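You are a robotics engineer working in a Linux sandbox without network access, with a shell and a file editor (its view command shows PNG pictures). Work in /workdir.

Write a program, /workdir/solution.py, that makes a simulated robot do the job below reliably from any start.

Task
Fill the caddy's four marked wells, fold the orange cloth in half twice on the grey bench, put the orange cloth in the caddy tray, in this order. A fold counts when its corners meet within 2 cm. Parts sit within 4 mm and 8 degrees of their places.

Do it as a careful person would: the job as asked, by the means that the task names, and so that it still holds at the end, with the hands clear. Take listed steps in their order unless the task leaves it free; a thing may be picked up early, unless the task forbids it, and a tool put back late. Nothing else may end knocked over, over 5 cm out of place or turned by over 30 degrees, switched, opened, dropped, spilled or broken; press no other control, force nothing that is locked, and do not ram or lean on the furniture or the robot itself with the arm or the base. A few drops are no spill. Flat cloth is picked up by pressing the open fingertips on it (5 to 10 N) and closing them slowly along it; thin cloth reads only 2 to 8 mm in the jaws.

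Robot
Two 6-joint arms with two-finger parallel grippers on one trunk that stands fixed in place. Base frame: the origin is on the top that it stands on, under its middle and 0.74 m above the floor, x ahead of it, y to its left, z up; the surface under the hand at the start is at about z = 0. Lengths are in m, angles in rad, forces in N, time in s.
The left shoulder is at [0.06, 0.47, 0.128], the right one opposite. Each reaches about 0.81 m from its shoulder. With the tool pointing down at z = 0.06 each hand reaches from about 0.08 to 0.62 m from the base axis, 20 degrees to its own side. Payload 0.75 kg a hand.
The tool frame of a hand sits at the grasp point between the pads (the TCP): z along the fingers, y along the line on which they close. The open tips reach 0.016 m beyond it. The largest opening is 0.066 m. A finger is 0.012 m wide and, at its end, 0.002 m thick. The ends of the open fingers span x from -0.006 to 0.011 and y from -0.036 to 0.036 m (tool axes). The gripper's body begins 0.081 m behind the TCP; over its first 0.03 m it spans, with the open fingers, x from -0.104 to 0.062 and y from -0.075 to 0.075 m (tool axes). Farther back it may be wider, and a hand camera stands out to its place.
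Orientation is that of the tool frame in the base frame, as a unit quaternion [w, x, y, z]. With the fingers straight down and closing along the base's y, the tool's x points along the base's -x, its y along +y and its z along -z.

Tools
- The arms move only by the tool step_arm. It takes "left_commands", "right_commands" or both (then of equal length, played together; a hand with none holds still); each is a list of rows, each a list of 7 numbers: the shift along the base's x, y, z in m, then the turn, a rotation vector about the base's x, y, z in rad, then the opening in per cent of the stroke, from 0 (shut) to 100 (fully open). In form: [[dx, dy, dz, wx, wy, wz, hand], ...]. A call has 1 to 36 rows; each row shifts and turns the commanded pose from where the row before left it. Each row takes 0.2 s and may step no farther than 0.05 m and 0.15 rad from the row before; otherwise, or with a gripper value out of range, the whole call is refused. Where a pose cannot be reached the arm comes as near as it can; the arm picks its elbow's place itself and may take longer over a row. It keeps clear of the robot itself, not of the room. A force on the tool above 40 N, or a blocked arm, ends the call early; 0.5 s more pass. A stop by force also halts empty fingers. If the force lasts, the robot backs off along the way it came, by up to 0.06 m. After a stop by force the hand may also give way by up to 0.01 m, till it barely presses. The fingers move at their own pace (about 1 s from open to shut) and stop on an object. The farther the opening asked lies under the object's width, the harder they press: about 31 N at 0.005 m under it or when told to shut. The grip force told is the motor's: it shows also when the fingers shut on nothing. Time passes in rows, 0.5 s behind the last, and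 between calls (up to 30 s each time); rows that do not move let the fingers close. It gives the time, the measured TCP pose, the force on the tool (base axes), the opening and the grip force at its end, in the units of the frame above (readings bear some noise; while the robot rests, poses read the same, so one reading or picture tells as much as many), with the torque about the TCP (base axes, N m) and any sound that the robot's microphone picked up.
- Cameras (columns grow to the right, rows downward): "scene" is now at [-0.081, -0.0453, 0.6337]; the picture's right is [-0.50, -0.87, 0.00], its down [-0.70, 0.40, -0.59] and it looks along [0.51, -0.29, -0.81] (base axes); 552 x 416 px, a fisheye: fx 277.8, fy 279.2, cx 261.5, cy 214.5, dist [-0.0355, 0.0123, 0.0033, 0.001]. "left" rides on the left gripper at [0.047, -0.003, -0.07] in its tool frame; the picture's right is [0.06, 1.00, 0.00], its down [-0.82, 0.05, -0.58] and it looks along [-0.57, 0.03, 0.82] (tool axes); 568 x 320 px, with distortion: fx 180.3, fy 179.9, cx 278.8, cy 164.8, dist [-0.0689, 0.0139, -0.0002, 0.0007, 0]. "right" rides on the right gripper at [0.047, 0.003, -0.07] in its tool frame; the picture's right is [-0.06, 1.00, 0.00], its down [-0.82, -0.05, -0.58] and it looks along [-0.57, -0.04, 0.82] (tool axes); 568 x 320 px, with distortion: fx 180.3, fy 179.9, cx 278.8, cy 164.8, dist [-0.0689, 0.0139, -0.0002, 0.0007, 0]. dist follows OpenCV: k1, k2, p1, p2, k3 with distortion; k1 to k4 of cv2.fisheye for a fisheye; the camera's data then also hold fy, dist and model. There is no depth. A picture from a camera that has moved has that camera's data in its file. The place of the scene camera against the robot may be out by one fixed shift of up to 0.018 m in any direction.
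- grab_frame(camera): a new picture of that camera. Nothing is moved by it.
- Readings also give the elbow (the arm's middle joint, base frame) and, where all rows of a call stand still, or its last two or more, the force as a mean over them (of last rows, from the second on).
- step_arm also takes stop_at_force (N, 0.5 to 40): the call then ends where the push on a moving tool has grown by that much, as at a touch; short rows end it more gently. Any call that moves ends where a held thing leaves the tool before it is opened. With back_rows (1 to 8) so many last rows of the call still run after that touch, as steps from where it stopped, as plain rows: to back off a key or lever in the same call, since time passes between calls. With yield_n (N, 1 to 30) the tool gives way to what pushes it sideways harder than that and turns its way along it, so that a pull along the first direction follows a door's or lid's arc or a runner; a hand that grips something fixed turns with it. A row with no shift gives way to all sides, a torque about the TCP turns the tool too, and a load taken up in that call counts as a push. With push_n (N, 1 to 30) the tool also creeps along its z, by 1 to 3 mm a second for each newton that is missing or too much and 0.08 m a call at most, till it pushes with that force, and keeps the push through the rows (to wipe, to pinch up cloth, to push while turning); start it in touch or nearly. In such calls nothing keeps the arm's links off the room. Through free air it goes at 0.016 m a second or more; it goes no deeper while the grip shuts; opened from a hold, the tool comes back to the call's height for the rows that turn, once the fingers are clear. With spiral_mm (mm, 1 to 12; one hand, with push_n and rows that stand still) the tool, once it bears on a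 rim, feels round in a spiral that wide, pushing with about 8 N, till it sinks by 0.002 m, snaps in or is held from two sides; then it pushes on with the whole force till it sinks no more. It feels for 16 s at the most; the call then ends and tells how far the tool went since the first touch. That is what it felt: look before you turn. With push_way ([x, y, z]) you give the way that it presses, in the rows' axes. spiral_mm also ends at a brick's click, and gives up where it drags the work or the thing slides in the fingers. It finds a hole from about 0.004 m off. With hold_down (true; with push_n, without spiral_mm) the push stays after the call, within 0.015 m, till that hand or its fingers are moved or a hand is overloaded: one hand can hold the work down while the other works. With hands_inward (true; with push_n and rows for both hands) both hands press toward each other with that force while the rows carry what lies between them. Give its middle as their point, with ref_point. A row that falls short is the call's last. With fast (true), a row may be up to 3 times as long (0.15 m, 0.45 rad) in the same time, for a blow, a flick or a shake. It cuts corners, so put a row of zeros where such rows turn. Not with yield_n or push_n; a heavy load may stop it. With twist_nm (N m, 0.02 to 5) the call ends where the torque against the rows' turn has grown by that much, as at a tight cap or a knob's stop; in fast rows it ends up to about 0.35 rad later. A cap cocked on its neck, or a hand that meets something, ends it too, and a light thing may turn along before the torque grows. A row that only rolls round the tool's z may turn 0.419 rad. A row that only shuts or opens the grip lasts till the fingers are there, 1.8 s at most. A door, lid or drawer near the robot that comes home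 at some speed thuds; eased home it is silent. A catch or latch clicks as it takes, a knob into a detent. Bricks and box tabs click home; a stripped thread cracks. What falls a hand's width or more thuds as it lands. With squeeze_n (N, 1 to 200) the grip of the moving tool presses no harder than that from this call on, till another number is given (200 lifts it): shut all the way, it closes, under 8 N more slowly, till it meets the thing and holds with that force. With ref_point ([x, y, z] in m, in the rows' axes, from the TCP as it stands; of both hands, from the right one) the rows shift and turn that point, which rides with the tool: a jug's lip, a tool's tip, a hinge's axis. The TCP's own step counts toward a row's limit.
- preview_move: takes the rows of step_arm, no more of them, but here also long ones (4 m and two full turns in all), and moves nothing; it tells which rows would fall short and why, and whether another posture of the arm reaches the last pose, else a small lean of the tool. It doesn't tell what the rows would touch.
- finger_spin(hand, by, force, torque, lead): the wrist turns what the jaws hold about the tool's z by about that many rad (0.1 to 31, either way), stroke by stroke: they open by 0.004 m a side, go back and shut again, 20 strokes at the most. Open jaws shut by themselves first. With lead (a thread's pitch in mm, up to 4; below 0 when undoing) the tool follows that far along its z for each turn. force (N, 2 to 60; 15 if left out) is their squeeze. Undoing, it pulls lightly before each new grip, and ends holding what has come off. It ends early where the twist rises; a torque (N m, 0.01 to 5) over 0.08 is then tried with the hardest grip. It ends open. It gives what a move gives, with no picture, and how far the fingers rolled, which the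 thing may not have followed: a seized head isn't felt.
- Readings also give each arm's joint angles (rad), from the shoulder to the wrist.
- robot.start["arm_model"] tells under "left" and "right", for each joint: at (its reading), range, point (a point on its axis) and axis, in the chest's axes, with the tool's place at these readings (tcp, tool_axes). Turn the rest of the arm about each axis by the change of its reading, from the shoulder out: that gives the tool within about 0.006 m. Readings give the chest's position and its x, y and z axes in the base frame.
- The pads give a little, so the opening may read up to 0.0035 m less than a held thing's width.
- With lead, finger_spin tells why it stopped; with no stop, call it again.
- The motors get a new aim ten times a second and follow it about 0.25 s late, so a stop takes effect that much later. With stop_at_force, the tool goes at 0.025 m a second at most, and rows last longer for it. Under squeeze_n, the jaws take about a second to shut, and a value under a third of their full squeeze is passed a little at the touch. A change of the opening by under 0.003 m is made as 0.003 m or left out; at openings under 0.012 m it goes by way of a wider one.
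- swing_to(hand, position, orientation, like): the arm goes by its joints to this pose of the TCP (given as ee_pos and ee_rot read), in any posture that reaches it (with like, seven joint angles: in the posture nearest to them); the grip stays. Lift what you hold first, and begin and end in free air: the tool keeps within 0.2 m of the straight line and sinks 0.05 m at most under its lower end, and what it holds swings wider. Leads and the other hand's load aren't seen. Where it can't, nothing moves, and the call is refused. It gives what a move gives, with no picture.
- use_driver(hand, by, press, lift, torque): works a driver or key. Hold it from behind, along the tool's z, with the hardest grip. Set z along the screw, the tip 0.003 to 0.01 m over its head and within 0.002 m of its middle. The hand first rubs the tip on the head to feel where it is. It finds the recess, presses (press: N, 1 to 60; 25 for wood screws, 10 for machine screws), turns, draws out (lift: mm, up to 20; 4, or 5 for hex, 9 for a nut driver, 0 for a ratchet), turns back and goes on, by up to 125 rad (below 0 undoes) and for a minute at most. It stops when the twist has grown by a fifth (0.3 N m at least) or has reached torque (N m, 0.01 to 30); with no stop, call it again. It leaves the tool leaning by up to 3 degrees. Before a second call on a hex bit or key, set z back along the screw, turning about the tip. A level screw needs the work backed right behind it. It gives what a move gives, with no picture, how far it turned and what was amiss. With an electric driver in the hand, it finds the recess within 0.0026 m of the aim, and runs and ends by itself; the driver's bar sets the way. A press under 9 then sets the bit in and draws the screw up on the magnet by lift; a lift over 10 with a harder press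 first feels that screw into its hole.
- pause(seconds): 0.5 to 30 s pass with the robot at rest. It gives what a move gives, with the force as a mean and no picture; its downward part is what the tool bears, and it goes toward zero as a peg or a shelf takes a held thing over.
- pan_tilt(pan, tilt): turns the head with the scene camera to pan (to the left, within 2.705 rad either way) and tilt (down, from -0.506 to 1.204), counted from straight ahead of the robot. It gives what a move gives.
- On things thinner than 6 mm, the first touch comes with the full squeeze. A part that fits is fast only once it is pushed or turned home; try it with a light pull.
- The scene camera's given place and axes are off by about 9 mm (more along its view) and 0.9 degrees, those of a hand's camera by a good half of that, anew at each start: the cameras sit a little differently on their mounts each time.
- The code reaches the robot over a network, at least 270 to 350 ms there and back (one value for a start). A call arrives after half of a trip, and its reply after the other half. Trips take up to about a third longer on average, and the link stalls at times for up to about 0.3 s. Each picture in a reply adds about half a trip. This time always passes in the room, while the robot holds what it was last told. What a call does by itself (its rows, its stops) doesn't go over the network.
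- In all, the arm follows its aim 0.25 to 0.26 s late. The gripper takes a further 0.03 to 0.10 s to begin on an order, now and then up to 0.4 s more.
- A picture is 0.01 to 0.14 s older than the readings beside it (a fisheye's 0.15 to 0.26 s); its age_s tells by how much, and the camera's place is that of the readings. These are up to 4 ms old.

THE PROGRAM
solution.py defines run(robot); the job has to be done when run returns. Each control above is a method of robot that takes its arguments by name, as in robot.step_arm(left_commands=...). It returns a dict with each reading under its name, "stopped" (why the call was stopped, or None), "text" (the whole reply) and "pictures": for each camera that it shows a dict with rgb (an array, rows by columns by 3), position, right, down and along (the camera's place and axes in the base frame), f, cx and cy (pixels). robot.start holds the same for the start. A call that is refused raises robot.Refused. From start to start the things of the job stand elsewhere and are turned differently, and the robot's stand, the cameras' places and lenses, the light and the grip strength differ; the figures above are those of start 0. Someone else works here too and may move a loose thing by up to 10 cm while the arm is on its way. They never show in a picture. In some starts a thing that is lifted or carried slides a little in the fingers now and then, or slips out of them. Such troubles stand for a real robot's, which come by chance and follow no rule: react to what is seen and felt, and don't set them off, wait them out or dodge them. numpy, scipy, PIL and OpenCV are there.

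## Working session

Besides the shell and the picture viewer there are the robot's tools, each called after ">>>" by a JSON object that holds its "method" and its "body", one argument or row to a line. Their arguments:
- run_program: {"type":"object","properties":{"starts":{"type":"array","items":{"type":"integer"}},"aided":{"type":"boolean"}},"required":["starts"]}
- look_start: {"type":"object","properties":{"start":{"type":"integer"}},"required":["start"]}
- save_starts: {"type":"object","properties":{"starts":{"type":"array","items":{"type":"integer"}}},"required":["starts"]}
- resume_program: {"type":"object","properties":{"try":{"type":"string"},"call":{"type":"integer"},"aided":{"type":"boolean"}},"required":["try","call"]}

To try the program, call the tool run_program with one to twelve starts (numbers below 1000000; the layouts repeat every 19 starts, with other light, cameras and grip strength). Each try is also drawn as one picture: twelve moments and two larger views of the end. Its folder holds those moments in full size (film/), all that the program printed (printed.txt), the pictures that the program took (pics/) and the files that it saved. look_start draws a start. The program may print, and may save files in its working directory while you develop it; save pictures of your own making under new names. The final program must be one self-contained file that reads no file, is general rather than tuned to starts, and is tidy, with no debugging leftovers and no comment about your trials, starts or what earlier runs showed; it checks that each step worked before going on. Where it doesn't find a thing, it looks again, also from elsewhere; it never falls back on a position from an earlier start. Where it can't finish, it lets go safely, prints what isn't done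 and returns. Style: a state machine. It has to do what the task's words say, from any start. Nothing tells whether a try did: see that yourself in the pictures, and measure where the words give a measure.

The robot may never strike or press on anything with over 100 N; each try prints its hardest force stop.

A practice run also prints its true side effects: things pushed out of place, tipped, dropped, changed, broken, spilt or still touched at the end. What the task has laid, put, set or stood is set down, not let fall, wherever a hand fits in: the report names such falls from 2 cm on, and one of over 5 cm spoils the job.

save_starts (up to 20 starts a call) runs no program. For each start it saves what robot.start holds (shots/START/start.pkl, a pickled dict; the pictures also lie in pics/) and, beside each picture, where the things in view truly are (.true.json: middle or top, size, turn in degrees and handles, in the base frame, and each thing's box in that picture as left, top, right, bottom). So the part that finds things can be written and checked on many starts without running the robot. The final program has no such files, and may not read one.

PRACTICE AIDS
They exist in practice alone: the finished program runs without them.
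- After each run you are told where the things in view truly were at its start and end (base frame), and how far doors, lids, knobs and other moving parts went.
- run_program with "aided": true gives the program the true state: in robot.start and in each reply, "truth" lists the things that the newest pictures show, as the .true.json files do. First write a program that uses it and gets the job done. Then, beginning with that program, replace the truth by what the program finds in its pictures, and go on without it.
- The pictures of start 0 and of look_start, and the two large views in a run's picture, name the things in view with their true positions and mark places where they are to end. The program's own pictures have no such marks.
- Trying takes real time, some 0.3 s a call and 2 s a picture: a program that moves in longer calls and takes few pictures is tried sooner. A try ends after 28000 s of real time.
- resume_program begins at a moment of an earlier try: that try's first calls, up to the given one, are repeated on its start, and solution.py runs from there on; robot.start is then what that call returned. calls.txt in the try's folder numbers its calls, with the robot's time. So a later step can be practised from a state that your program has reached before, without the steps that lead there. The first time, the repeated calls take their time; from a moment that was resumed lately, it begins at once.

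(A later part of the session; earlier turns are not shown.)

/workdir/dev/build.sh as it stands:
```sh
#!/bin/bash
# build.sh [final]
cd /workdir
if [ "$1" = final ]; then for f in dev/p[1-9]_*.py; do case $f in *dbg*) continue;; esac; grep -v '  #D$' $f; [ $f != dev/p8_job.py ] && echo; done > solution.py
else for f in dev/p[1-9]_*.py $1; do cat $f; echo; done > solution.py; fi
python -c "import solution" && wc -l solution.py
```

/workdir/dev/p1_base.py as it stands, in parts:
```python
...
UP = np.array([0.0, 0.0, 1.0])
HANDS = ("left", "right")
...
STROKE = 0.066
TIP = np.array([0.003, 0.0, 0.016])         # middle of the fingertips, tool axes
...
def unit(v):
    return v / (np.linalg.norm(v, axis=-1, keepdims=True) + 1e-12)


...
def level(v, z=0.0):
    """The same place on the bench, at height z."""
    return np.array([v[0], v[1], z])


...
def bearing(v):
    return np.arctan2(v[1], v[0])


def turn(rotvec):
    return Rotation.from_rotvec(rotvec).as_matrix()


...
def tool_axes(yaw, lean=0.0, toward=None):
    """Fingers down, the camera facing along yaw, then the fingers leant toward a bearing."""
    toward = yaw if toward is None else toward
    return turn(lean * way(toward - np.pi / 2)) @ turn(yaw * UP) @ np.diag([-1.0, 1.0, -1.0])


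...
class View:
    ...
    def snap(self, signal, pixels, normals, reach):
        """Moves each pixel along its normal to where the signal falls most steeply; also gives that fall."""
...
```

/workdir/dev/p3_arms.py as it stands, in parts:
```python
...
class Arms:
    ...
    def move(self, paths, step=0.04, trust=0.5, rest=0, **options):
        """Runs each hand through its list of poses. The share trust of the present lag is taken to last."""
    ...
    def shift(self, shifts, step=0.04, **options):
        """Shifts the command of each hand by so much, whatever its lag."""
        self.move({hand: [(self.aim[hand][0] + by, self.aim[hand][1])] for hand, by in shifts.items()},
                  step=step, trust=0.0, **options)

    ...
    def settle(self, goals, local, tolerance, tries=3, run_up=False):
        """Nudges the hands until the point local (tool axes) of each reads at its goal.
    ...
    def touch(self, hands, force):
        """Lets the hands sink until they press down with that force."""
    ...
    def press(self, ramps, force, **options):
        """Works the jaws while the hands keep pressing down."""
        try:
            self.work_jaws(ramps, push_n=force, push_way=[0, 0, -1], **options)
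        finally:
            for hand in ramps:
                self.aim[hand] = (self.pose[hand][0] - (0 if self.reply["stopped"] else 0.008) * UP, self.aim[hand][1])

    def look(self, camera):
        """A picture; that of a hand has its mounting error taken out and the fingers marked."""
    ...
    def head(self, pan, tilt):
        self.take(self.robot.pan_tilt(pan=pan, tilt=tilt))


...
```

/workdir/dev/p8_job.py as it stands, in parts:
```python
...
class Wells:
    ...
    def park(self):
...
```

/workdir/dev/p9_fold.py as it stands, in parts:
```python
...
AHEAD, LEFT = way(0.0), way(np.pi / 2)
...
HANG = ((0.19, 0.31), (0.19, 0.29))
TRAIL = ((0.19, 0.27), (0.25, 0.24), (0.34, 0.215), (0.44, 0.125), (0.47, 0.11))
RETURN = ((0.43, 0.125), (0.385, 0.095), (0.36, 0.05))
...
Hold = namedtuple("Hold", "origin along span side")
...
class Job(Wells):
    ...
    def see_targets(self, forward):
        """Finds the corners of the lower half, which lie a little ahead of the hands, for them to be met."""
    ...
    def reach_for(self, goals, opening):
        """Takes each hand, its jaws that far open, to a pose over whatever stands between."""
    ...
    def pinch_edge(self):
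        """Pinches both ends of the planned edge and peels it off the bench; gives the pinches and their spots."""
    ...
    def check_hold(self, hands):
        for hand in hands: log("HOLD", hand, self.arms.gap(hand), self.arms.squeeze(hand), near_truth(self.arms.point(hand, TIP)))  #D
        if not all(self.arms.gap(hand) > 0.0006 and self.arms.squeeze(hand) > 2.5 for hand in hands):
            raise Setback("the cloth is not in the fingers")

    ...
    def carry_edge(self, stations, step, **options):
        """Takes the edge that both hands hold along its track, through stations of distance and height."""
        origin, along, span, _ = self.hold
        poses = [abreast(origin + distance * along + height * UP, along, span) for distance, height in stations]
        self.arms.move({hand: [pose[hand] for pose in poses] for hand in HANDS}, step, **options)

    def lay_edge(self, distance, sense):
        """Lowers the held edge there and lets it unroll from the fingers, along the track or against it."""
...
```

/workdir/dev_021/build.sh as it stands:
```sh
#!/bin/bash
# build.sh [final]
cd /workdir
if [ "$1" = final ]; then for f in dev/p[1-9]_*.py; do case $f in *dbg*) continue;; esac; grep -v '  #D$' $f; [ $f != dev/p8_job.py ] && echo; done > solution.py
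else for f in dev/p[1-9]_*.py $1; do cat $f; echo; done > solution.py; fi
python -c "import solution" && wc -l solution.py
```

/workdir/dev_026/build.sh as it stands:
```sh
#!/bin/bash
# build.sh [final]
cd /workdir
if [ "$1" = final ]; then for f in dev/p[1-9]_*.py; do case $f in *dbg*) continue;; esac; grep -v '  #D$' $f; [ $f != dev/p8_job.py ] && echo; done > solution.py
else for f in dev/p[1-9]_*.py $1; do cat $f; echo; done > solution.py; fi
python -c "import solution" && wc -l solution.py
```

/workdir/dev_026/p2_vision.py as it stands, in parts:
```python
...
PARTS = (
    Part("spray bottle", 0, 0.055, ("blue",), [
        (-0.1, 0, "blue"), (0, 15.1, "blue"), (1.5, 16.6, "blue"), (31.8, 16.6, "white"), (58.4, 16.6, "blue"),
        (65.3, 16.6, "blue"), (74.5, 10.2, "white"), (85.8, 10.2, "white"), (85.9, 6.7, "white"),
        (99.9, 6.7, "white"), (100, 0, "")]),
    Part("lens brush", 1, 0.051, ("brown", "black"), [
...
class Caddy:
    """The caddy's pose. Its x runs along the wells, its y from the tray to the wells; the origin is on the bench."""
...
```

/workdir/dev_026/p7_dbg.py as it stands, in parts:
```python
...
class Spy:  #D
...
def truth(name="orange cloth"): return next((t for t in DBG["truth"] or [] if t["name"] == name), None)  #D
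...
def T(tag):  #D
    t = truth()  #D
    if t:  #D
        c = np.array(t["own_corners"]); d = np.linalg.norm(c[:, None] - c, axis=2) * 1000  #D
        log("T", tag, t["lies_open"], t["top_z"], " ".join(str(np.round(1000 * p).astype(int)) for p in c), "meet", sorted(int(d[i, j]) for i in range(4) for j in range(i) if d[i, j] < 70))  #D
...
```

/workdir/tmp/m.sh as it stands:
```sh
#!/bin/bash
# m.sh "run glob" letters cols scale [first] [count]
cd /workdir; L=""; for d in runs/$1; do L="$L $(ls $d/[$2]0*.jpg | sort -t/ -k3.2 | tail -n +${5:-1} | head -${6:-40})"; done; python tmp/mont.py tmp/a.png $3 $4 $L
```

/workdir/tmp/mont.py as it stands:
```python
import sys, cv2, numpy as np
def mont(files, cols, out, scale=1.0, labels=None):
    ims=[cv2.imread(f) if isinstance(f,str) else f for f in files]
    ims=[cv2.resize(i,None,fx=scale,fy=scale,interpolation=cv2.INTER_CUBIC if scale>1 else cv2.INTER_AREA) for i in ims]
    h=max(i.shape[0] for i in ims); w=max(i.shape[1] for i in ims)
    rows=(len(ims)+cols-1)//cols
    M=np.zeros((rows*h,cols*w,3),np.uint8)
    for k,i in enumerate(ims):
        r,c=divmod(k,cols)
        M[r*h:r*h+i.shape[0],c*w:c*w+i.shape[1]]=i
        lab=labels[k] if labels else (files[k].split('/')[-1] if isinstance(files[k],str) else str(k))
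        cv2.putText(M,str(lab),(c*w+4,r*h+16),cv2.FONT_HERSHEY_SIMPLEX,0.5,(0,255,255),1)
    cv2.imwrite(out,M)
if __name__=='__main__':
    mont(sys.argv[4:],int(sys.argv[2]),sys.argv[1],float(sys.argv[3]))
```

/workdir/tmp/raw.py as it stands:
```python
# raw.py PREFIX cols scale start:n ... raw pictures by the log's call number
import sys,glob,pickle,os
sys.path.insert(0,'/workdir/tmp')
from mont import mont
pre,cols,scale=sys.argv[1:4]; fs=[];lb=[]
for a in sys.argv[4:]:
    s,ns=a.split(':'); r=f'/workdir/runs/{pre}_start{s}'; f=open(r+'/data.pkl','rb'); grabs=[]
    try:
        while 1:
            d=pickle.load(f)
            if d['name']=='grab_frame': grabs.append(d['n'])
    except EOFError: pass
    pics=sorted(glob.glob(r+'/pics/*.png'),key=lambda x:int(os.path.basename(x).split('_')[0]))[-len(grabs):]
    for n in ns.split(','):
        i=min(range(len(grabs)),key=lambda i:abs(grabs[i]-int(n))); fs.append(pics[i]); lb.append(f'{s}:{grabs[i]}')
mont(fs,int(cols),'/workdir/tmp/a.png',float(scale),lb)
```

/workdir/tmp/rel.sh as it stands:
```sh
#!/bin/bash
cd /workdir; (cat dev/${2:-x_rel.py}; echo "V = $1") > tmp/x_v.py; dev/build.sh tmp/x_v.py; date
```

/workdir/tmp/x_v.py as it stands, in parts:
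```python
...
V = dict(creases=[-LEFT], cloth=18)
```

View /workdir/tmp/a.png

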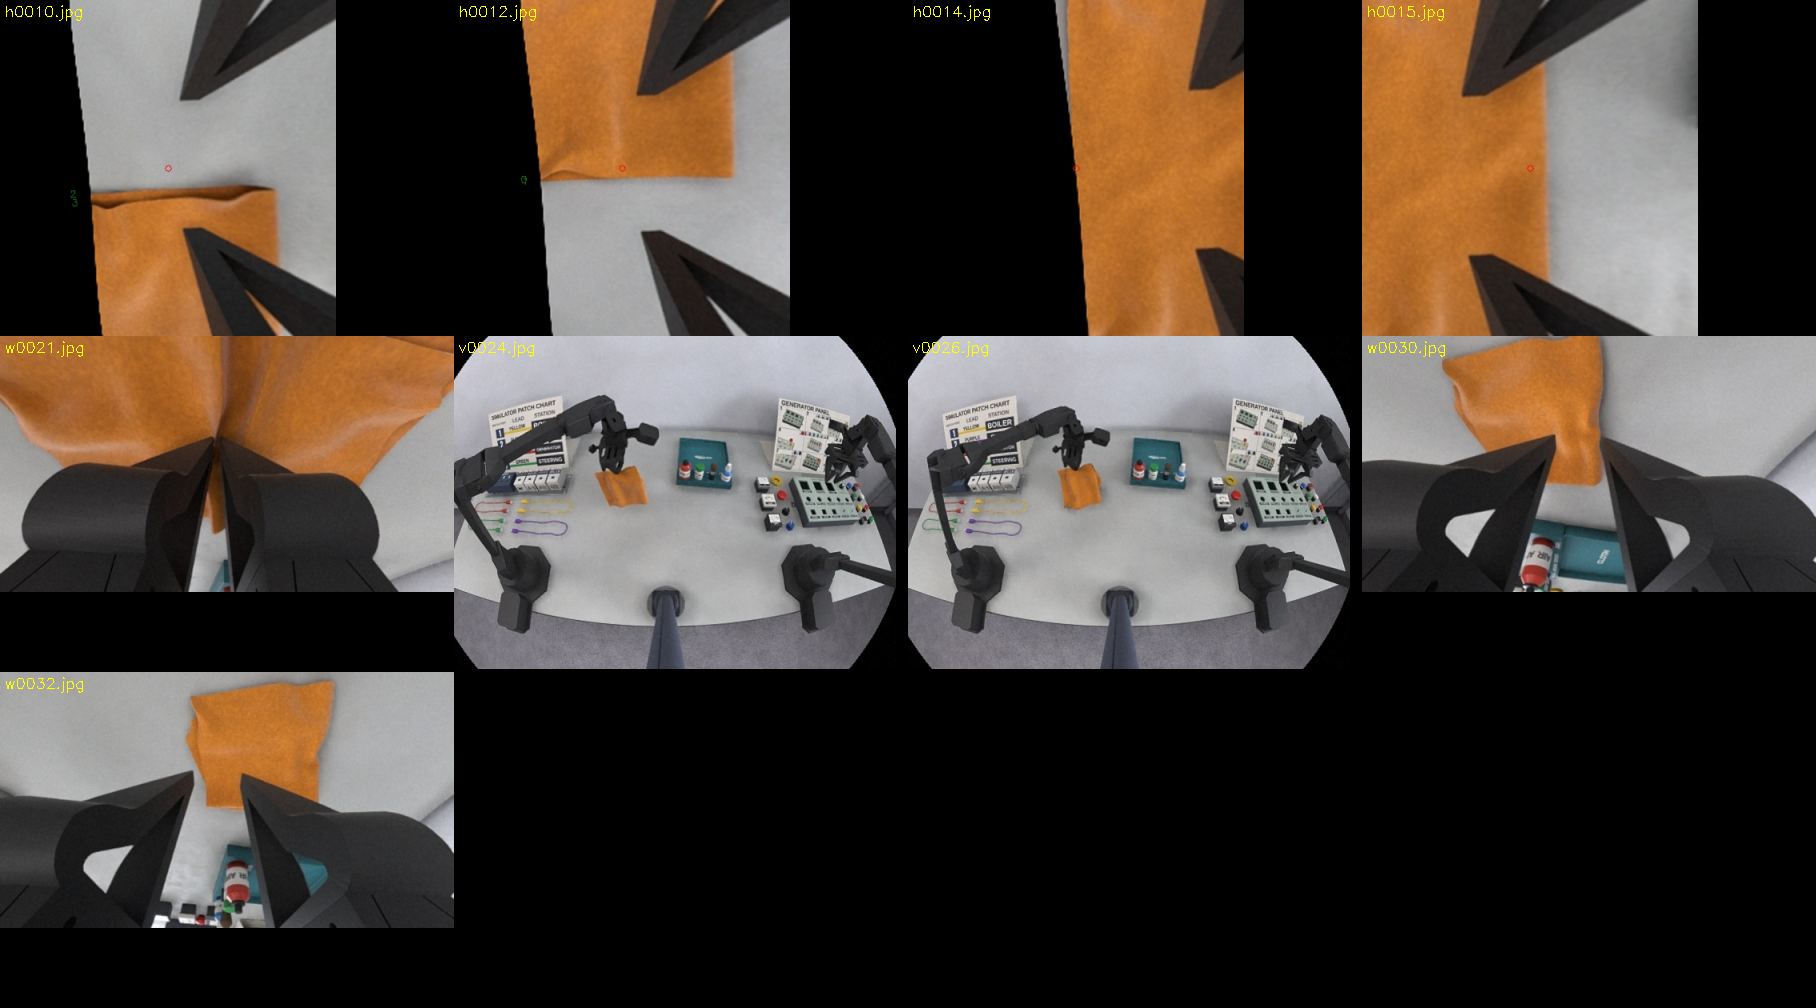

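```bash
cd /workdir; for s in 1 2 3 5 6 8; do echo "== $s"; n=$(grep -n "STATE flip_strip" runs/039_start$s/log.txt | tail -1 | cut -d: -f1); tail -n +$n runs/039_start$s/log.txt | grep -E "corner|touch|closed|PINCH|T before|T peeled|targets|tips" | head -11 | sed 's/np.float64//g; s/array//g' | cut -c1-190; done
```

```text
== 1
#236 corner left 0.1 0.08 [0.2316 0.1195 0.    ] off [-6. -0.  0.] vis 2.0 used 2.3 true (2, ([ 4, -9,  1]))
#237 corner right 0.74 0.6 [ 0.2264 -0.0071  0.    ] off [1. 4. 0.] vis 0.9 used 0.9 true (3, ([ -9, 110,   4]))
#237 T before 0.46 0.029 [487 120   5] [489  96   4] [236 111   1] [217 103   4] meet [20, 24]
#241 touch left [-0.7  0.1  3.5]
#241 touch right [-5.3 -1.6  0.7]
#242 closed left [-1.7 23.4  5.6] 0.0036
#242 closed right [ -8.9 -26.4   2. ] 0.0083
#243 T peeled 0.39 0.05 [501 127   3] [498 108   4] [286 115  31] [276 114  11] meet [19, 22]
#243 PINCH 69 {'left': (0.027000828176396385), 'right': (0.03087458874462508)}
#247   targets [([0.4997, 0.1276, 0.    ]), ([0.5029, 0.0003, 0.    ])] 0.06950279699254701
#248   tips [([0.4666, 0.101 , 0.022 ]), ([0.4678, 0.0296, 0.0214])] [0.0031, 0.0083]
== 2
#204 corner left 0.75 0.8 [0.2295 0.1133 0.    ] off [-3. -1.  0.] vis 2.2 used 2.2 true (1, ([ 4, -1,  1]))
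#205 corner right 0.82 0.88 [ 0.2414 -0.0202  0.    ] off [3. 8. 0.] vis 1.8 used 1.8 true (0, ([ -7, 121,   4]))
#205 T before 0.51 0.019 [234 101   4] [234 112   1] [510 128   4] [499 117   3] meet [11, 15]
#209 touch left [-0.3  0.1  0.9]
#209 touch right [-7.6 -1.7 -3.9]
#210 closed left [-0.4 25.3  3. ] 0.002
#210 closed right [ -9.8 -28.1  -2.4] 0.002
#211 T peeled 0.45 0.04 [250  89  23] [285 115  28] [503 136   5] [493 125   3] meet [15, 43]
#211 PINCH 81 {'left': (0.024434806810351956), 'right': (0.02895315817828038)}
#215   targets [([0.5   , 0.1349, 0.    ]), ([0.5208, 0.0192, 0.    ])] 0.07783865944615974
#216   tips [([0.4721, 0.1045, 0.0211]), ([0.4839, 0.0277, 0.021 ])] [0.0018, 0.002]
== 3
#249 corner left 0.83 0.88 [0.2134 0.1298 0.    ] off [ 0. -2.  0.] vis -0.4 used -0.6 true (3, ([4, 2, 1]))
#250 corner right 0.56 0.61 [0.2285 0.002  0.    ] off [11.  5.  0.] vis 4.7 used 4.6 true (2, ([ -7, 117,   3]))
#250 T before 0.51 0.016 [492 141   1] [485 138   7] [222 119   3] [217 132   1] meet [9, 14]
#254 touch left [-4.   2.2 -2.3]
#254 touch right [-8.7  0.5 -4.4]
#255 closed left [-5.9 25.8 -1.3] 0.0051
#255 closed right [-12.8 -23.6  -4.6] 0.0094
#256 T peeled 0.44 0.041 [491 152   1] [485 149   7] [262 126  35] [257 128  22] meet [9, 14]
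#256 PINCH 73 {'left': (0.026483688284373273), 'right': (0.030306727497436403)}
#260   targets [([0.4855, 0.1522, 0.    ]), ([0.5131, 0.0113, 0.    ])] 0.07571040707734084
#263   tips [([0.4581, 0.121 , 0.019 ]), ([0.4726, 0.0455, 0.0179])] [0.0043, 0.0094]
== 5
#256 corner left 0.89 0.86 [0.2091 0.1348 0.    ] off [-3.  0.  0.] vis 0.7 used 1.0 true (1, ([5, 1, 1]))
#257 corner right 0.63 0.63 [0.2164 0.0061 0.    ] off [4. 6. 0.] vis 2.2 used 2.2 true (0, ([  3, 124,   5]))
#257 T before 0.51 0.015 [219 130   5] [214 136   1] [489 143   7] [484 139   7] meet [6, 8]
#261 touch left [-0.7  0.6 -0.9]
#261 touch right [-7.5 -0.1 -4.3]
#262 closed left [-2.7 24.8  0.7] 0.0061
#262 closed right [ -9.9 -25.8  -4.8] 0.0058
#263 T peeled 0.45 0.046 [261 127  46] [261 123  26] [494 152   7] [489 147   7] meet [7, 20]
#263 PINCH 76 {'left': (0.0250150929267992), 'right': (0.027737875051651106)}
#267   targets [([0.487, 0.151, 0.   ]), ([0.5119, 0.013 , 0.    ])] 0.07920774055671456
#268   tips [([0.4581, 0.1204, 0.0202]), ([0.4728, 0.0436, 0.022 ])] [0.0026, 0.0058]
== 6
#211 corner left 0.88 0.83 [0.1897 0.1468 0.    ] off [-4.  1.  0.] vis 2.4 used 2.3 true (1, ([ 1, -2,  1]))
#212 corner right 0.81 0.86 [0.1922 0.0071 0.    ] off [-7. -6.  0.] vis -1.2 used -1.5 true (0, ([  0, 128,   8]))
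#212 T before 0.51 0.015 [192 135   8] [191 145   1] [466 164   2] [459 155   3] meet [11, 12]
#216 touch left [-4.4  1.   1. ]
#216 touch right [-3.  -1.2  1.1]
#217 closed left [-4.  23.   1.3] 0.0063
#217 closed right [ -5.6 -21.5   3.3] 0.0076
#218 T peeled 0.45 0.049 [240 140  49] [238 144  27] [469 154   2] [461 146   3] meet [11, 22]
#218 PINCH 85 {'left': (0.02646595514380257), 'right': (0.028915407229324133)}
#222   targets [([0.4684, 0.1512, 0.    ]), ([0.4739, 0.0159, 0.    ])] 0.08150744196106033
#223   tips [([0.4352, 0.1229, 0.0201]), ([0.4377, 0.0426, 0.0205])] [0.002, 0.0038]
== 8
#234 corner left 0.91 0.97 [0.2254 0.1201 0.    ] off [-1.  7.  0.] vis 0.5 used 0.5 true (1, ([-1, -5,  1]))
#235 corner right 0.77 0.93 [ 0.2201 -0.0136  0.    ] off [-6. -4.  0.] vis 0.8 used 0.8 true (0, ([ 10, 123,   3]))
#235 T before 0.49 0.016 [230 109   3] [224 115   1] [497 128   6] [495 114   3] meet [8, 14]
#239 touch left [-2.1  1.1  1.7]
#239 touch right [-2.3 -3.3  3.9]
#240 closed left [-3.1 23.4  1.9] 0.0065
#240 closed right [ -5.8 -27.    5.7] 0.0072
#241 T peeled 0.43 0.048 [275 118  38] [274 114  21] [499 126   6] [496 112   3] meet [14, 17]
#241 PINCH 77 {'left': (0.026075918607470164), 'right': (0.030453700326958964)}
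#245   targets [([0.4957, 0.1263, 0.    ]), ([ 0.4985, -0.0181,  0.    ])] 0.08010110730304439
#246   tips [([0.462 , 0.1009, 0.0206]), ([0.4639, 0.0187, 0.021 ])] [0.003, 0.0034]
```

```bash
cd /workdir; cat > dev/x_iron.py <<'EOF'
class X(Job):
    def begin(self):
        self.park(); self.arms.head(0.0, 1.0); self.arms.look("scene")
        c, t = np.array(truth("teal caddy")["centre"]), np.array(truth("caddy tray")["top"])
        self.caddy = Caddy(level(c), turn((bearing(c - t) - np.pi / 2) * UP)); self.seated = set(PARTS)
        self.creases = V.get("creases", []); self.tries["cloth"] = V.get("cloth", 7); self.tries["setback"] = 8
        return self.survey_cloth

    def peek(self, tag):
        arms = self.arms
        arms.shift({"left": 0.04 * UP}, 0.02); T(tag)
        axes = tool_axes(np.pi * -0.5, 0.0)
        arms.move({"left": [(self.spot + 0.075 * LEFT + 0.03 * UP - axes @ TIP, axes)]}, 0.03, 1.0)
        snap(arms.look("left"), "w")

    def judge_square(self):
        arms, hand = self.arms, "left"
        c = np.array(truth()["own_corners"]); self.spot = tip = level(c[c[:, 2].argmin()])
        axes = tool_axes(-np.pi / 2)
        arms.opening[hand] = STROKE
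        self.reach_for({hand: (tip + 0.075 * LEFT + 0.03 * UP - axes @ TIP, axes)}, STROKE)
        self.peek("start")
        for name, back, stroke in V["steps"]:
            at = tip - back * AHEAD - 0.016 * LEFT
            arms.opening[hand] = 0.004
            arms.move({hand: [(at + 0.05 * UP - axes @ TIP, axes), (at + 0.03 * UP - axes @ TIP, axes), (at + 0.012 * UP - axes @ TIP, axes)]}, 0.02, 1.0, rest=3)
            arms.settle({hand: at + 0.012 * UP}, TIP, np.array([0.002, 0.002, 0.006]))
            arms.touch([hand], V.get("force", 5)); T("touch " + name)
            if stroke:
                arms.press({hand: np.linspace(0.012, STROKE, 10)}, V.get("force", 5), shifts={hand: np.tile(0.0031 * AHEAD, (10, 1))}); T("stroked " + name)
            else:
                arms.press({hand: [0.004] * 15}, 8)
            self.peek("after " + name)
        return None
def run(robot):
    x = X(Spy(robot)); x.run(x.begin)
EOF
tmp/rel.sh "dict(creases=[-LEFT], cloth=18, steps=[('press',0.01,0),('end',0.055,1),('spine',0.118,1),('end',0.055,1)])" x_iron.py
```

```text
2004 solution.py
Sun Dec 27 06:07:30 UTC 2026
```

>>> {"method": "resume_program", "body": {
  "try": "031_start7",
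  "call": 251,
  "aided": true
}}

```text
start 7: the program ran to its end; ended at 614 s after 78 calls; force stops 0; side effects: none; picture: runs/041_start7/film.png
truly, at the start (base frame, m): teal caddy middle [0.529, -0.148, 0.014], turned 85.0 degrees; small spray bottle middle [0.457, 0.096, 0.05], turned 63.0 degrees; lens brush middle [0.273, -0.11, 0.048], turned 42.0 degrees; swab tube middle [0.235, -0.026, 0.04], turned -132.0 degrees; air duster can middle [0.123, -0.139, 0.05], turned 26.0 degrees; orange cloth middle [0.307, 0.12, 0.019], its own corners [[0.244, 0.206, 0.03], [0.286, 0.12, 0.001], [0.255, 0.084, 0.006], [0.375, 0.183, 0.001]], 26% lying open; grey bench top [0.341, -0.025, 0.0], turned -90.0 degrees; caddy tray top [0.557, -0.151, 0.004], turned 85.0 degrees; white panel meter middle [0.326, -0.36, 0.021], turned -90.0 degrees; black panel meter middle [0.246, -0.36, 0.021], turned -90.0 degrees; grey panel meter middle [0.406, -0.36, 0.021], turned -90.0 degrees; yellow patch lead middle [0.326, 0.434, 0.003]; purple patch lead middle [0.238, 0.434, 0.003]; black pointer knob middle [0.298, -0.438, 0.01], turned -90.0 degrees; red mushroom head middle [0.364, -0.438, 0.013], turned -90.0 degrees; blue pointer knob middle [0.237, -0.438, 0.01], turned -90.0 degrees
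truly, at the end (base frame, m): teal caddy middle [0.528, -0.149, 0.014], turned 84.0 degrees; small spray bottle middle [0.423, -0.214, 0.054], turned 43.0 degrees; lens brush middle [0.428, -0.163, 0.052], turned 48.0 degrees; swab tube middle [0.433, -0.117, 0.044], turned -123.0 degrees; air duster can middle [0.437, -0.067, 0.054], turned 7.0 degrees; orange cloth middle [0.465, 0.112, 0.004], its own corners [[0.561, 0.15, 0.005], [0.542, 0.149, 0.015], [0.534, 0.162, 0.001], [0.536, 0.164, 0.003]], 28% lying open; grey bench top [0.341, -0.025, 0.0], turned -90.0 degrees; caddy tray top [0.556, -0.151, 0.004], turned 84.0 degrees; yellow patch lead middle [0.326, 0.434, 0.003]; blue pointer knob middle [0.237, -0.438, 0.01], turned -90.0 degrees; black pointer knob middle [0.298, -0.438, 0.01], turned -90.0 degrees; black panel meter middle [0.246, -0.36, 0.021], turned -90.0 degrees; red mushroom head middle [0.364, -0.438, 0.013], turned -90.0 degrees; white panel meter middle [0.326, -0.36, 0.021], turned -90.0 degrees; purple patch lead middle [0.238, 0.434, 0.003]; grey panel meter middle [0.406, -0.36, 0.021], turned -90.0 degrees
```

```bash
cd /workdir; grep -E " T |PINCH|HOLD|SETB" runs/041*/log.txt | cut -c1-160; tmp/m.sh '041*' w 3 1
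```

```text
#7 T survey 0.49 0.018 [252 206   3] [251 205   1] [526 214   6] [520 213  11] meet [2, 7]
#16 T survey 0.5 0.017 [178 168   3] [178 168   1] [454 183   5] [449 182  10] meet [2, 7]
#22 T before 0.5 0.017 [178 168   3] [178 168   1] [454 183   5] [449 182  10] meet [2, 7]
#28 T peeled 0.42 0.042 [225 171  36] [226 164  27] [455 189   5] [449 188  10] meet [7, 11]
#28 PINCH 69 {'left': np.float64(0.025255551286714643), 'right': np.float64(0.028908503480583117)}
#28 HOLD left 0.0029 33.4 (1, array([ 0, 14,  0]))
#28 HOLD right 0.0036 32.7 (1, array([ 0, 93, 11]))
#30 T short 0.25 0.058 [402 177  50] [403 170  42] [455 189   5] [449 188   9] meet [7, 10, 59, 63, 66]
#30 HOLD left 0.0029 33.0 (1, array([ 0, 14,  2]))
#30 HOLD right 0.0036 33.4 (1, array([-9, 90,  1]))
#34 T down 0.24 0.038 [421 181  32] [422 173  23] [455 189   4] [450 189  11] meet [8, 12, 34, 36, 41, 44]
#35 T opened 0.23 0.052 [422 168  52] [418 172  27] [455 189   4] [450 189  11] meet [8, 25, 39, 46, 53, 61]
#36 T wiped 0.27 0.023 [471 181  23] [467 177  17] [458 188   1] [456 190   9] meet [8, 8, 18, 21, 22, 26]
#39 T FOLD2 0.27 0.021 [482 186   6] [464 178  16] [458 188   1] [456 191   6] meet [6, 18, 19, 22, 24, 26]
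#42 T survey 0.27 0.021 [482 186   6] [464 178  16] [458 188   1] [456 191   6] meet [6, 18, 19, 22, 24, 26]
#44 T start 0.27 0.021 [482 186   6] [464 178  16] [458 188   1] [456 191   6] meet [6, 18, 19, 22, 24, 26]
#49 T touch press 0.27 0.021 [482 183   9] [464 176  12] [459 187   0] [457 190   1] meet [3, 17, 19, 19, 25, 27]
#51 T after press 0.27 0.022 [479 189   5] [460 182  15] [454 191   1] [452 194   3] meet [4, 17, 18, 22, 25, 27]
#57 T touch end 0.27 0.021 [480 188   6] [461 181  16] [455 190   2] [453 193   4] meet [4, 17, 18, 22, 25, 27]
#58 T stroked end 0.27 0.018 [489 184   4] [472 178  11] [463 187   1] [461 191   2] meet [4, 16, 19, 19, 26, 28]
#59 T after end 0.27 0.021 [487 188   4] [468 182  15] [462 190   1] [460 193   2] meet [3, 17, 18, 22, 25, 27]
#66 T touch spine 0.27 0.019 [483 191   4] [465 184  15] [455 193   1] [455 196   3] meet [3, 19, 19, 22, 28, 28]
#67 T stroked spine 0.27 0.018 [538 161   5] [519 158  15] [511 169   1] [512 172   3] meet [3, 19, 19, 21, 28, 28]
#68 T after spine 0.28 0.019 [539 161   5] [520 158  15] [512 169   1] [513 172   3] meet [3, 19, 19, 21, 28, 28]
#74 T touch end 0.28 0.019 [538 161   4] [519 158  15] [511 170   1] [513 172   3] meet [3, 19, 20, 22, 27, 28]
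#75 T stroked end 0.27 0.018 [561 145   4] [543 144  15] [535 158   1] [537 160   3] meet [3, 20, 21, 21, 28, 29]
#76 T after end 0.28 0.019 [561 150   5] [542 149  15] [534 162   1] [536 164   3] meet [3, 20, 20, 21, 28, 29]
```

View /workdir/tmp/a.png

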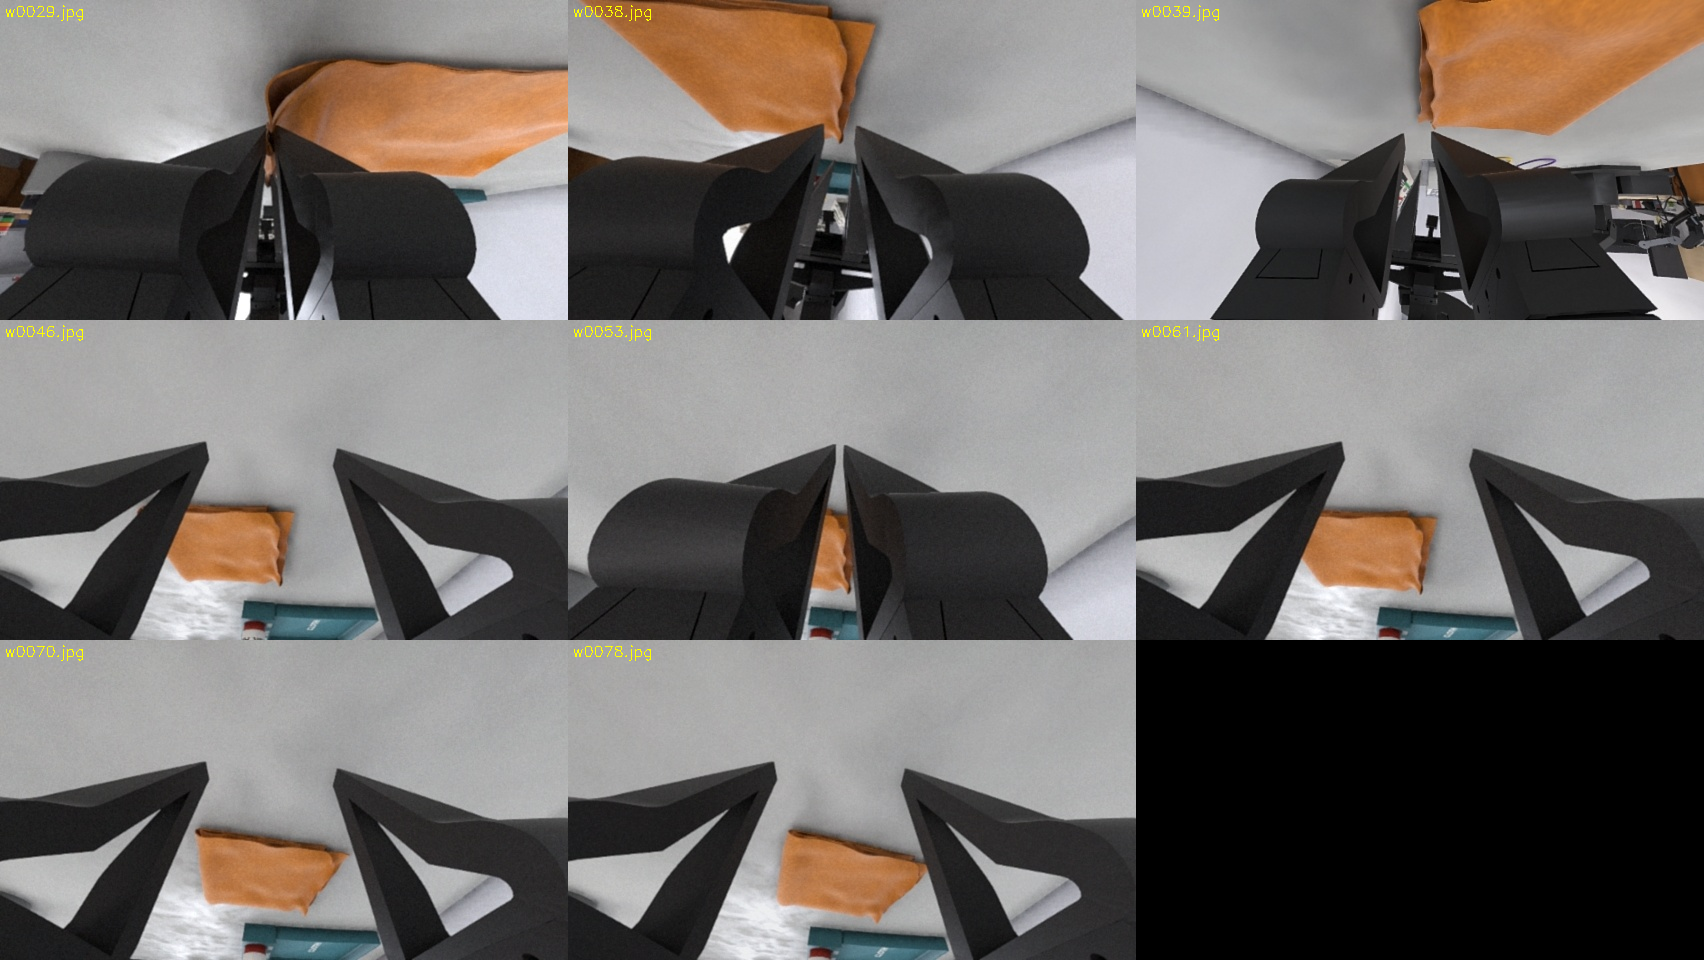

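```bash
cd /workdir; cat > dev/x_p2.py <<'EOF'
class X(Job):
    def begin(self):
        self.park(); self.arms.head(0.0, 1.0); self.arms.look("scene")
        c, t = np.array(truth("teal caddy")["centre"]), np.array(truth("caddy tray")["top"])
        self.caddy = Caddy(level(c), turn((bearing(c - t) - np.pi / 2) * UP)); self.seated = set(PARTS)
        self.creases = V.get("creases", []); self.tries["cloth"] = V.get("cloth", 7); self.tries["setback"] = 8
        return self.survey_cloth

    def flip_strip(self):
        arms = self.arms
        plans, left, right = self.pinch_edge()
        self.hold = Hold((left + right)[1] / 2 * LEFT, AHEAD, np.linalg.norm(left - right), 1)
        self.check_hold(HANDS)
        self.carry_edge([(0.26, 0.16)], 0.025)
        self.carry_edge(HANG, 0.03, rest=6); T("hang"); snap(arms.look("scene"), "v")
        for st in V.get("trail", TRAIL):
            self.carry_edge([st], V.get("step", 0.015)); T("trail")
        snap(arms.look("scene"), "v"); snap(arms.look("left"), "w")
        self.carry_edge(V.get("back", RETURN), 0.02); T("short")
        self.see_targets(-AHEAD)
        across = unit(self.targets["left"].tip - self.targets["right"].tip)
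        left = self.targets["left"].tip - self.insets["left"] * across
        self.hold = Hold(left - self.hold.span / 2 * across, np.cross(across, UP), self.hold.span, 1)
        self.lay_edge(V.get("unroll", 0.026), -1)
        T("FOLD2")
        return None
def run(robot):
    x = X(Spy(robot)); x.run(x.begin)
EOF
tmp/rel.sh "dict(creases=[-LEFT], cloth=18)" x_p2.py
```

```text
1996 solution.py
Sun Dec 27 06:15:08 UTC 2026
```

>>> {"method": "resume_program", "body": {
  "try": "031_start7",
  "call": 251,
  "aided": true
}}

```text
start 7: the program ran to its end; ended at 558 s after 48 calls; force stops 0; side effects: none; picture: runs/042_start7/film.png
truly, at the start (base frame, m): teal caddy middle [0.529, -0.148, 0.014], turned 85.0 degrees; small spray bottle middle [0.457, 0.096, 0.05], turned 63.0 degrees; lens brush middle [0.273, -0.11, 0.048], turned 42.0 degrees; swab tube middle [0.235, -0.026, 0.04], turned -132.0 degrees; air duster can middle [0.123, -0.139, 0.05], turned 26.0 degrees; orange cloth middle [0.307, 0.12, 0.019], its own corners [[0.244, 0.206, 0.03], [0.286, 0.12, 0.001], [0.255, 0.084, 0.006], [0.375, 0.183, 0.001]], 26% lying open; grey bench top [0.341, -0.025, 0.0], turned -90.0 degrees; caddy tray top [0.557, -0.151, 0.004], turned 85.0 degrees; white panel meter middle [0.326, -0.36, 0.021], turned -90.0 degrees; black panel meter middle [0.246, -0.36, 0.021], turned -90.0 degrees; grey panel meter middle [0.406, -0.36, 0.021], turned -90.0 degrees; yellow patch lead middle [0.326, 0.434, 0.003]; purple patch lead middle [0.238, 0.434, 0.003]; black pointer knob middle [0.298, -0.438, 0.01], turned -90.0 degrees; red mushroom head middle [0.364, -0.438, 0.013], turned -90.0 degrees; blue pointer knob middle [0.237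, -0.438, 0.01], turned -90.0 degrees
truly, at the end (base frame, m): teal caddy middle [0.528, -0.149, 0.014], turned 84.0 degrees; small spray bottle middle [0.423, -0.214, 0.054], turned 43.0 degrees; lens brush middle [0.428, -0.163, 0.052], turned 48.0 degrees; swab tube middle [0.433, -0.117, 0.044], turned -123.0 degrees; air duster can middle [0.437, -0.067, 0.054], turned 7.0 degrees; orange cloth middle [0.352, 0.092, 0.006], its own corners [[0.276, 0.137, 0.02], [0.284, 0.131, 0.005], [0.278, 0.149, 0.001], [0.29, 0.156, 0.001]], 25% lying open; grey bench top [0.341, -0.025, 0.0], turned -90.0 degrees; purple patch lead middle [0.238, 0.434, 0.003]; yellow patch lead middle [0.326, 0.434, 0.003]; white panel meter middle [0.326, -0.36, 0.021], turned -90.0 degrees; black panel meter middle [0.246, -0.36, 0.021], turned -90.0 degrees; grey panel meter middle [0.406, -0.36, 0.021], turned -90.0 degrees; purple network plug middle [0.259, 0.569, 0.007], turned 0.0 degrees; yellow network plug middle [0.305, 0.569, 0.007], turned 0.0 degrees
```

```bash
cd /workdir; grep -E " T |PINCH|HOLD|SETB|LOWER" runs/042*/log.txt | cut -c1-160; tmp/m.sh '042*' wv 3 1
```

```text
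#7 T survey 0.49 0.018 [252 206   3] [251 205   1] [526 214   6] [520 213  11] meet [2, 7]
#16 T survey 0.5 0.017 [177 167   3] [177 167   1] [453 183   5] [448 182  10] meet [2, 7]
#22 T before 0.5 0.017 [177 167   3] [177 167   1] [453 183   5] [448 182  10] meet [2, 7]
#28 T peeled 0.43 0.044 [225 171  40] [225 163  28] [458 183   5] [452 183  10] meet [7, 14]
#28 PINCH 70 {'left': np.float64(0.025315387540848597), 'right': np.float64(0.02650948145439931)}
#28 HOLD left 0.0027 33.3 (1, array([-1, 13,  0]))
#28 HOLD right 0.0034 33.1 (1, array([ 0, 95, 12]))
#30 T hang 0.07 0.307 [195 163 304] [195 155 292] [203 167  40] [205 166  45] meet [5, 14]
#32 T trail 0.06 0.286 [193 165 282] [193 157 270] [197 162  18] [200 161  23] meet [5, 14]
#33 T trail 0.07 0.268 [247 167 255] [247 158 244] [238 145   2] [251 143   1] meet [13, 14]
#34 T trail 0.15 0.232 [337 164 226] [336 155 214] [254 147   1] [272 149   2] meet [15, 18]
#35 T trail 0.32 0.14 [436 165 136] [435 156 124] [262 147   6] [275 152   4] meet [14, 15]
#36 T trail 0.35 0.129 [469 164 123] [469 155 111] [281 150   5] [293 155   3] meet [13, 15]
#39 T short 0.28 0.069 [362 164  66] [362 156  54] [279 148   6] [291 153   3] meet [13, 14]
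#41 LOWER 120 [(np.float64(0.46), (2, array([ 7, 10,  6]))), (np.float64(0.5), (2, array([-18, 128,   6])))]
#44 T down 0.24 0.039 [299 139  34] [301 130  22] [278 149   6] [290 155   3] meet [13, 15, 33, 33, 36, 36]
#45 T wiped 0.25 0.026 [275 137  20] [284 131   5] [278 149   1] [290 156   1] meet [13, 18, 19, 22, 26, 30]
#48 T FOLD2 0.25 0.026 [276 137  20] [284 131   5] [278 149   1] [290 156   1] meet [13, 18, 19, 22, 26, 30]
```

View /workdir/tmp/a.png

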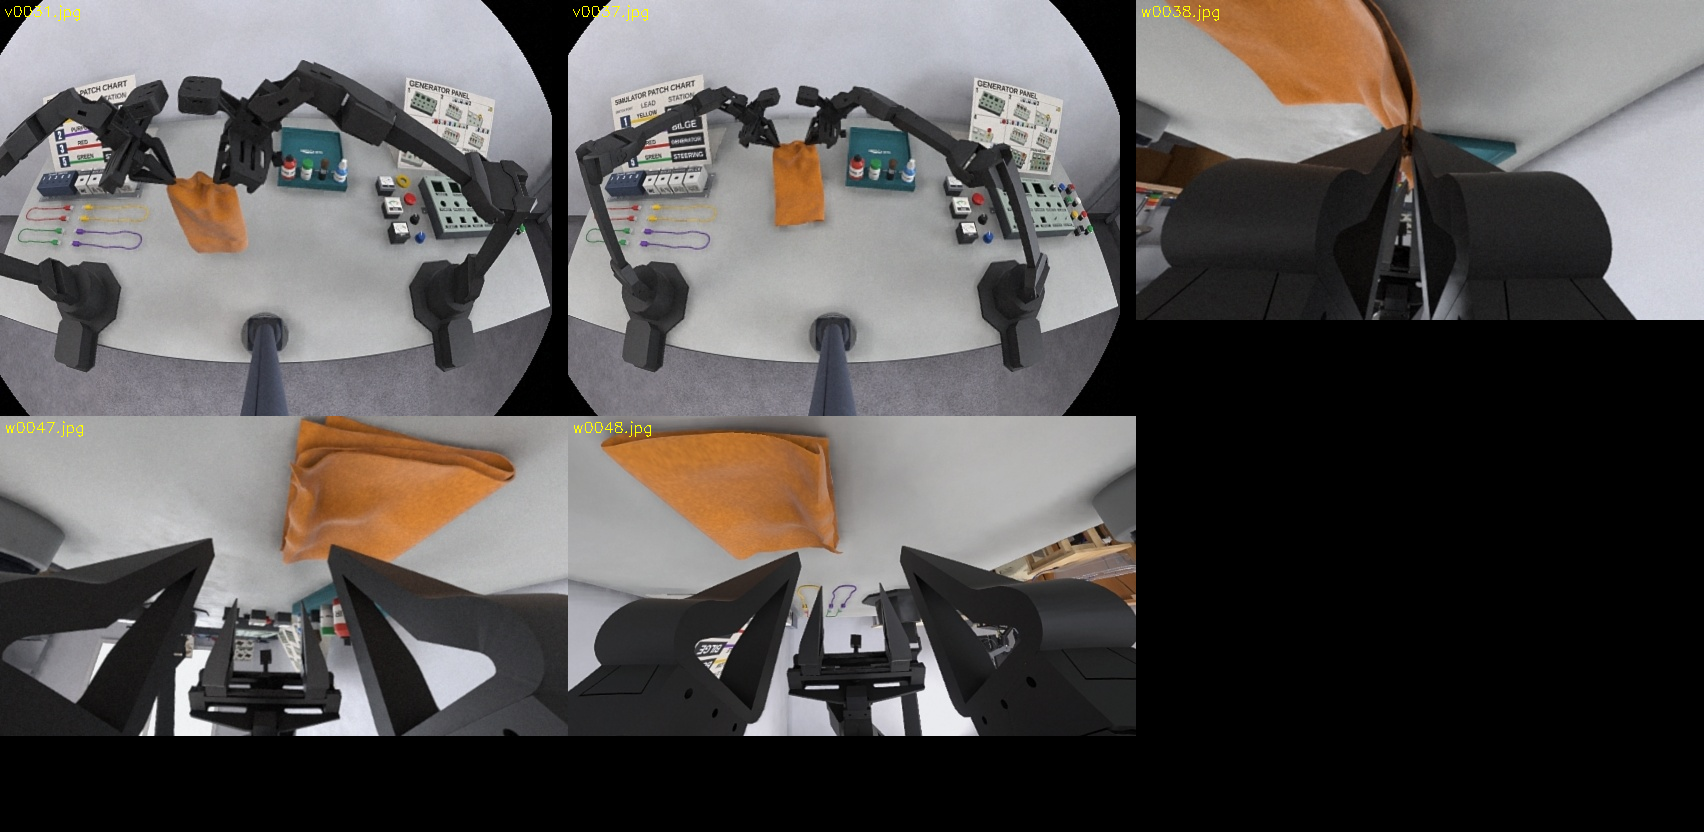

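```bash
cd /workdir; for s in 4 12; do grep -E " T (survey|wiped)" runs/039_start$s/log.txt | cut -c1-130 | awk '$4>0.85'; done; python tmp/raw.py 039 3 1 12:401,402,434,435,486,487
```

```text
#224 T wiped 0.93 0.03 [208 234   2] [234 -14  30] [457 -10   1] [479 236   1] meet []
#230 T survey 0.93 0.03 [208 234   2] [233 -15  30] [457 -10   1] [479 236   1] meet []
#244 T survey 0.96 0.03 [423 292   1] [292  73  30] [472 -52   1] [642 131   1] meet []
#261 T wiped 0.94 0.028 [217 242   3] [227  -1  28] [447 -22   1] [483 228   1] meet []
#267 T survey 0.94 0.028 [217 243   3] [227  -1  28] [447 -22   1] [483 228   1] meet []
#277 T survey 0.94 0.028 [217 243   3] [227  -1  28] [447 -22   1] [483 228   1] meet []
#284 T survey 0.94 0.028 [217 243   3] [227  -1  28] [447 -22   1] [483 228   1] meet []
#398 T wiped 0.96 0.019 [469  -5   1] [213  12   3] [215 278  19] [482 272   3] meet []
#404 T survey 0.96 0.019 [469  -5   1] [213  12   3] [215 278  19] [482 272   3] meet []
#431 T wiped 0.97 0.015 [456 -22   1] [204  16   1] [221 287   6] [491 253   3] meet []
#437 T survey 0.97 0.015 [456 -22   1] [204  16   1] [221 287   6] [491 253   3] meet []
#483 T wiped 0.91 0.019 [454 -14   1] [206  12   1] [218 270  18] [466 263   3] meet []
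#489 T survey 0.9 0.02 [454 -14   1] [205  12   1] [219 271  20] [466 263   3] meet []
```

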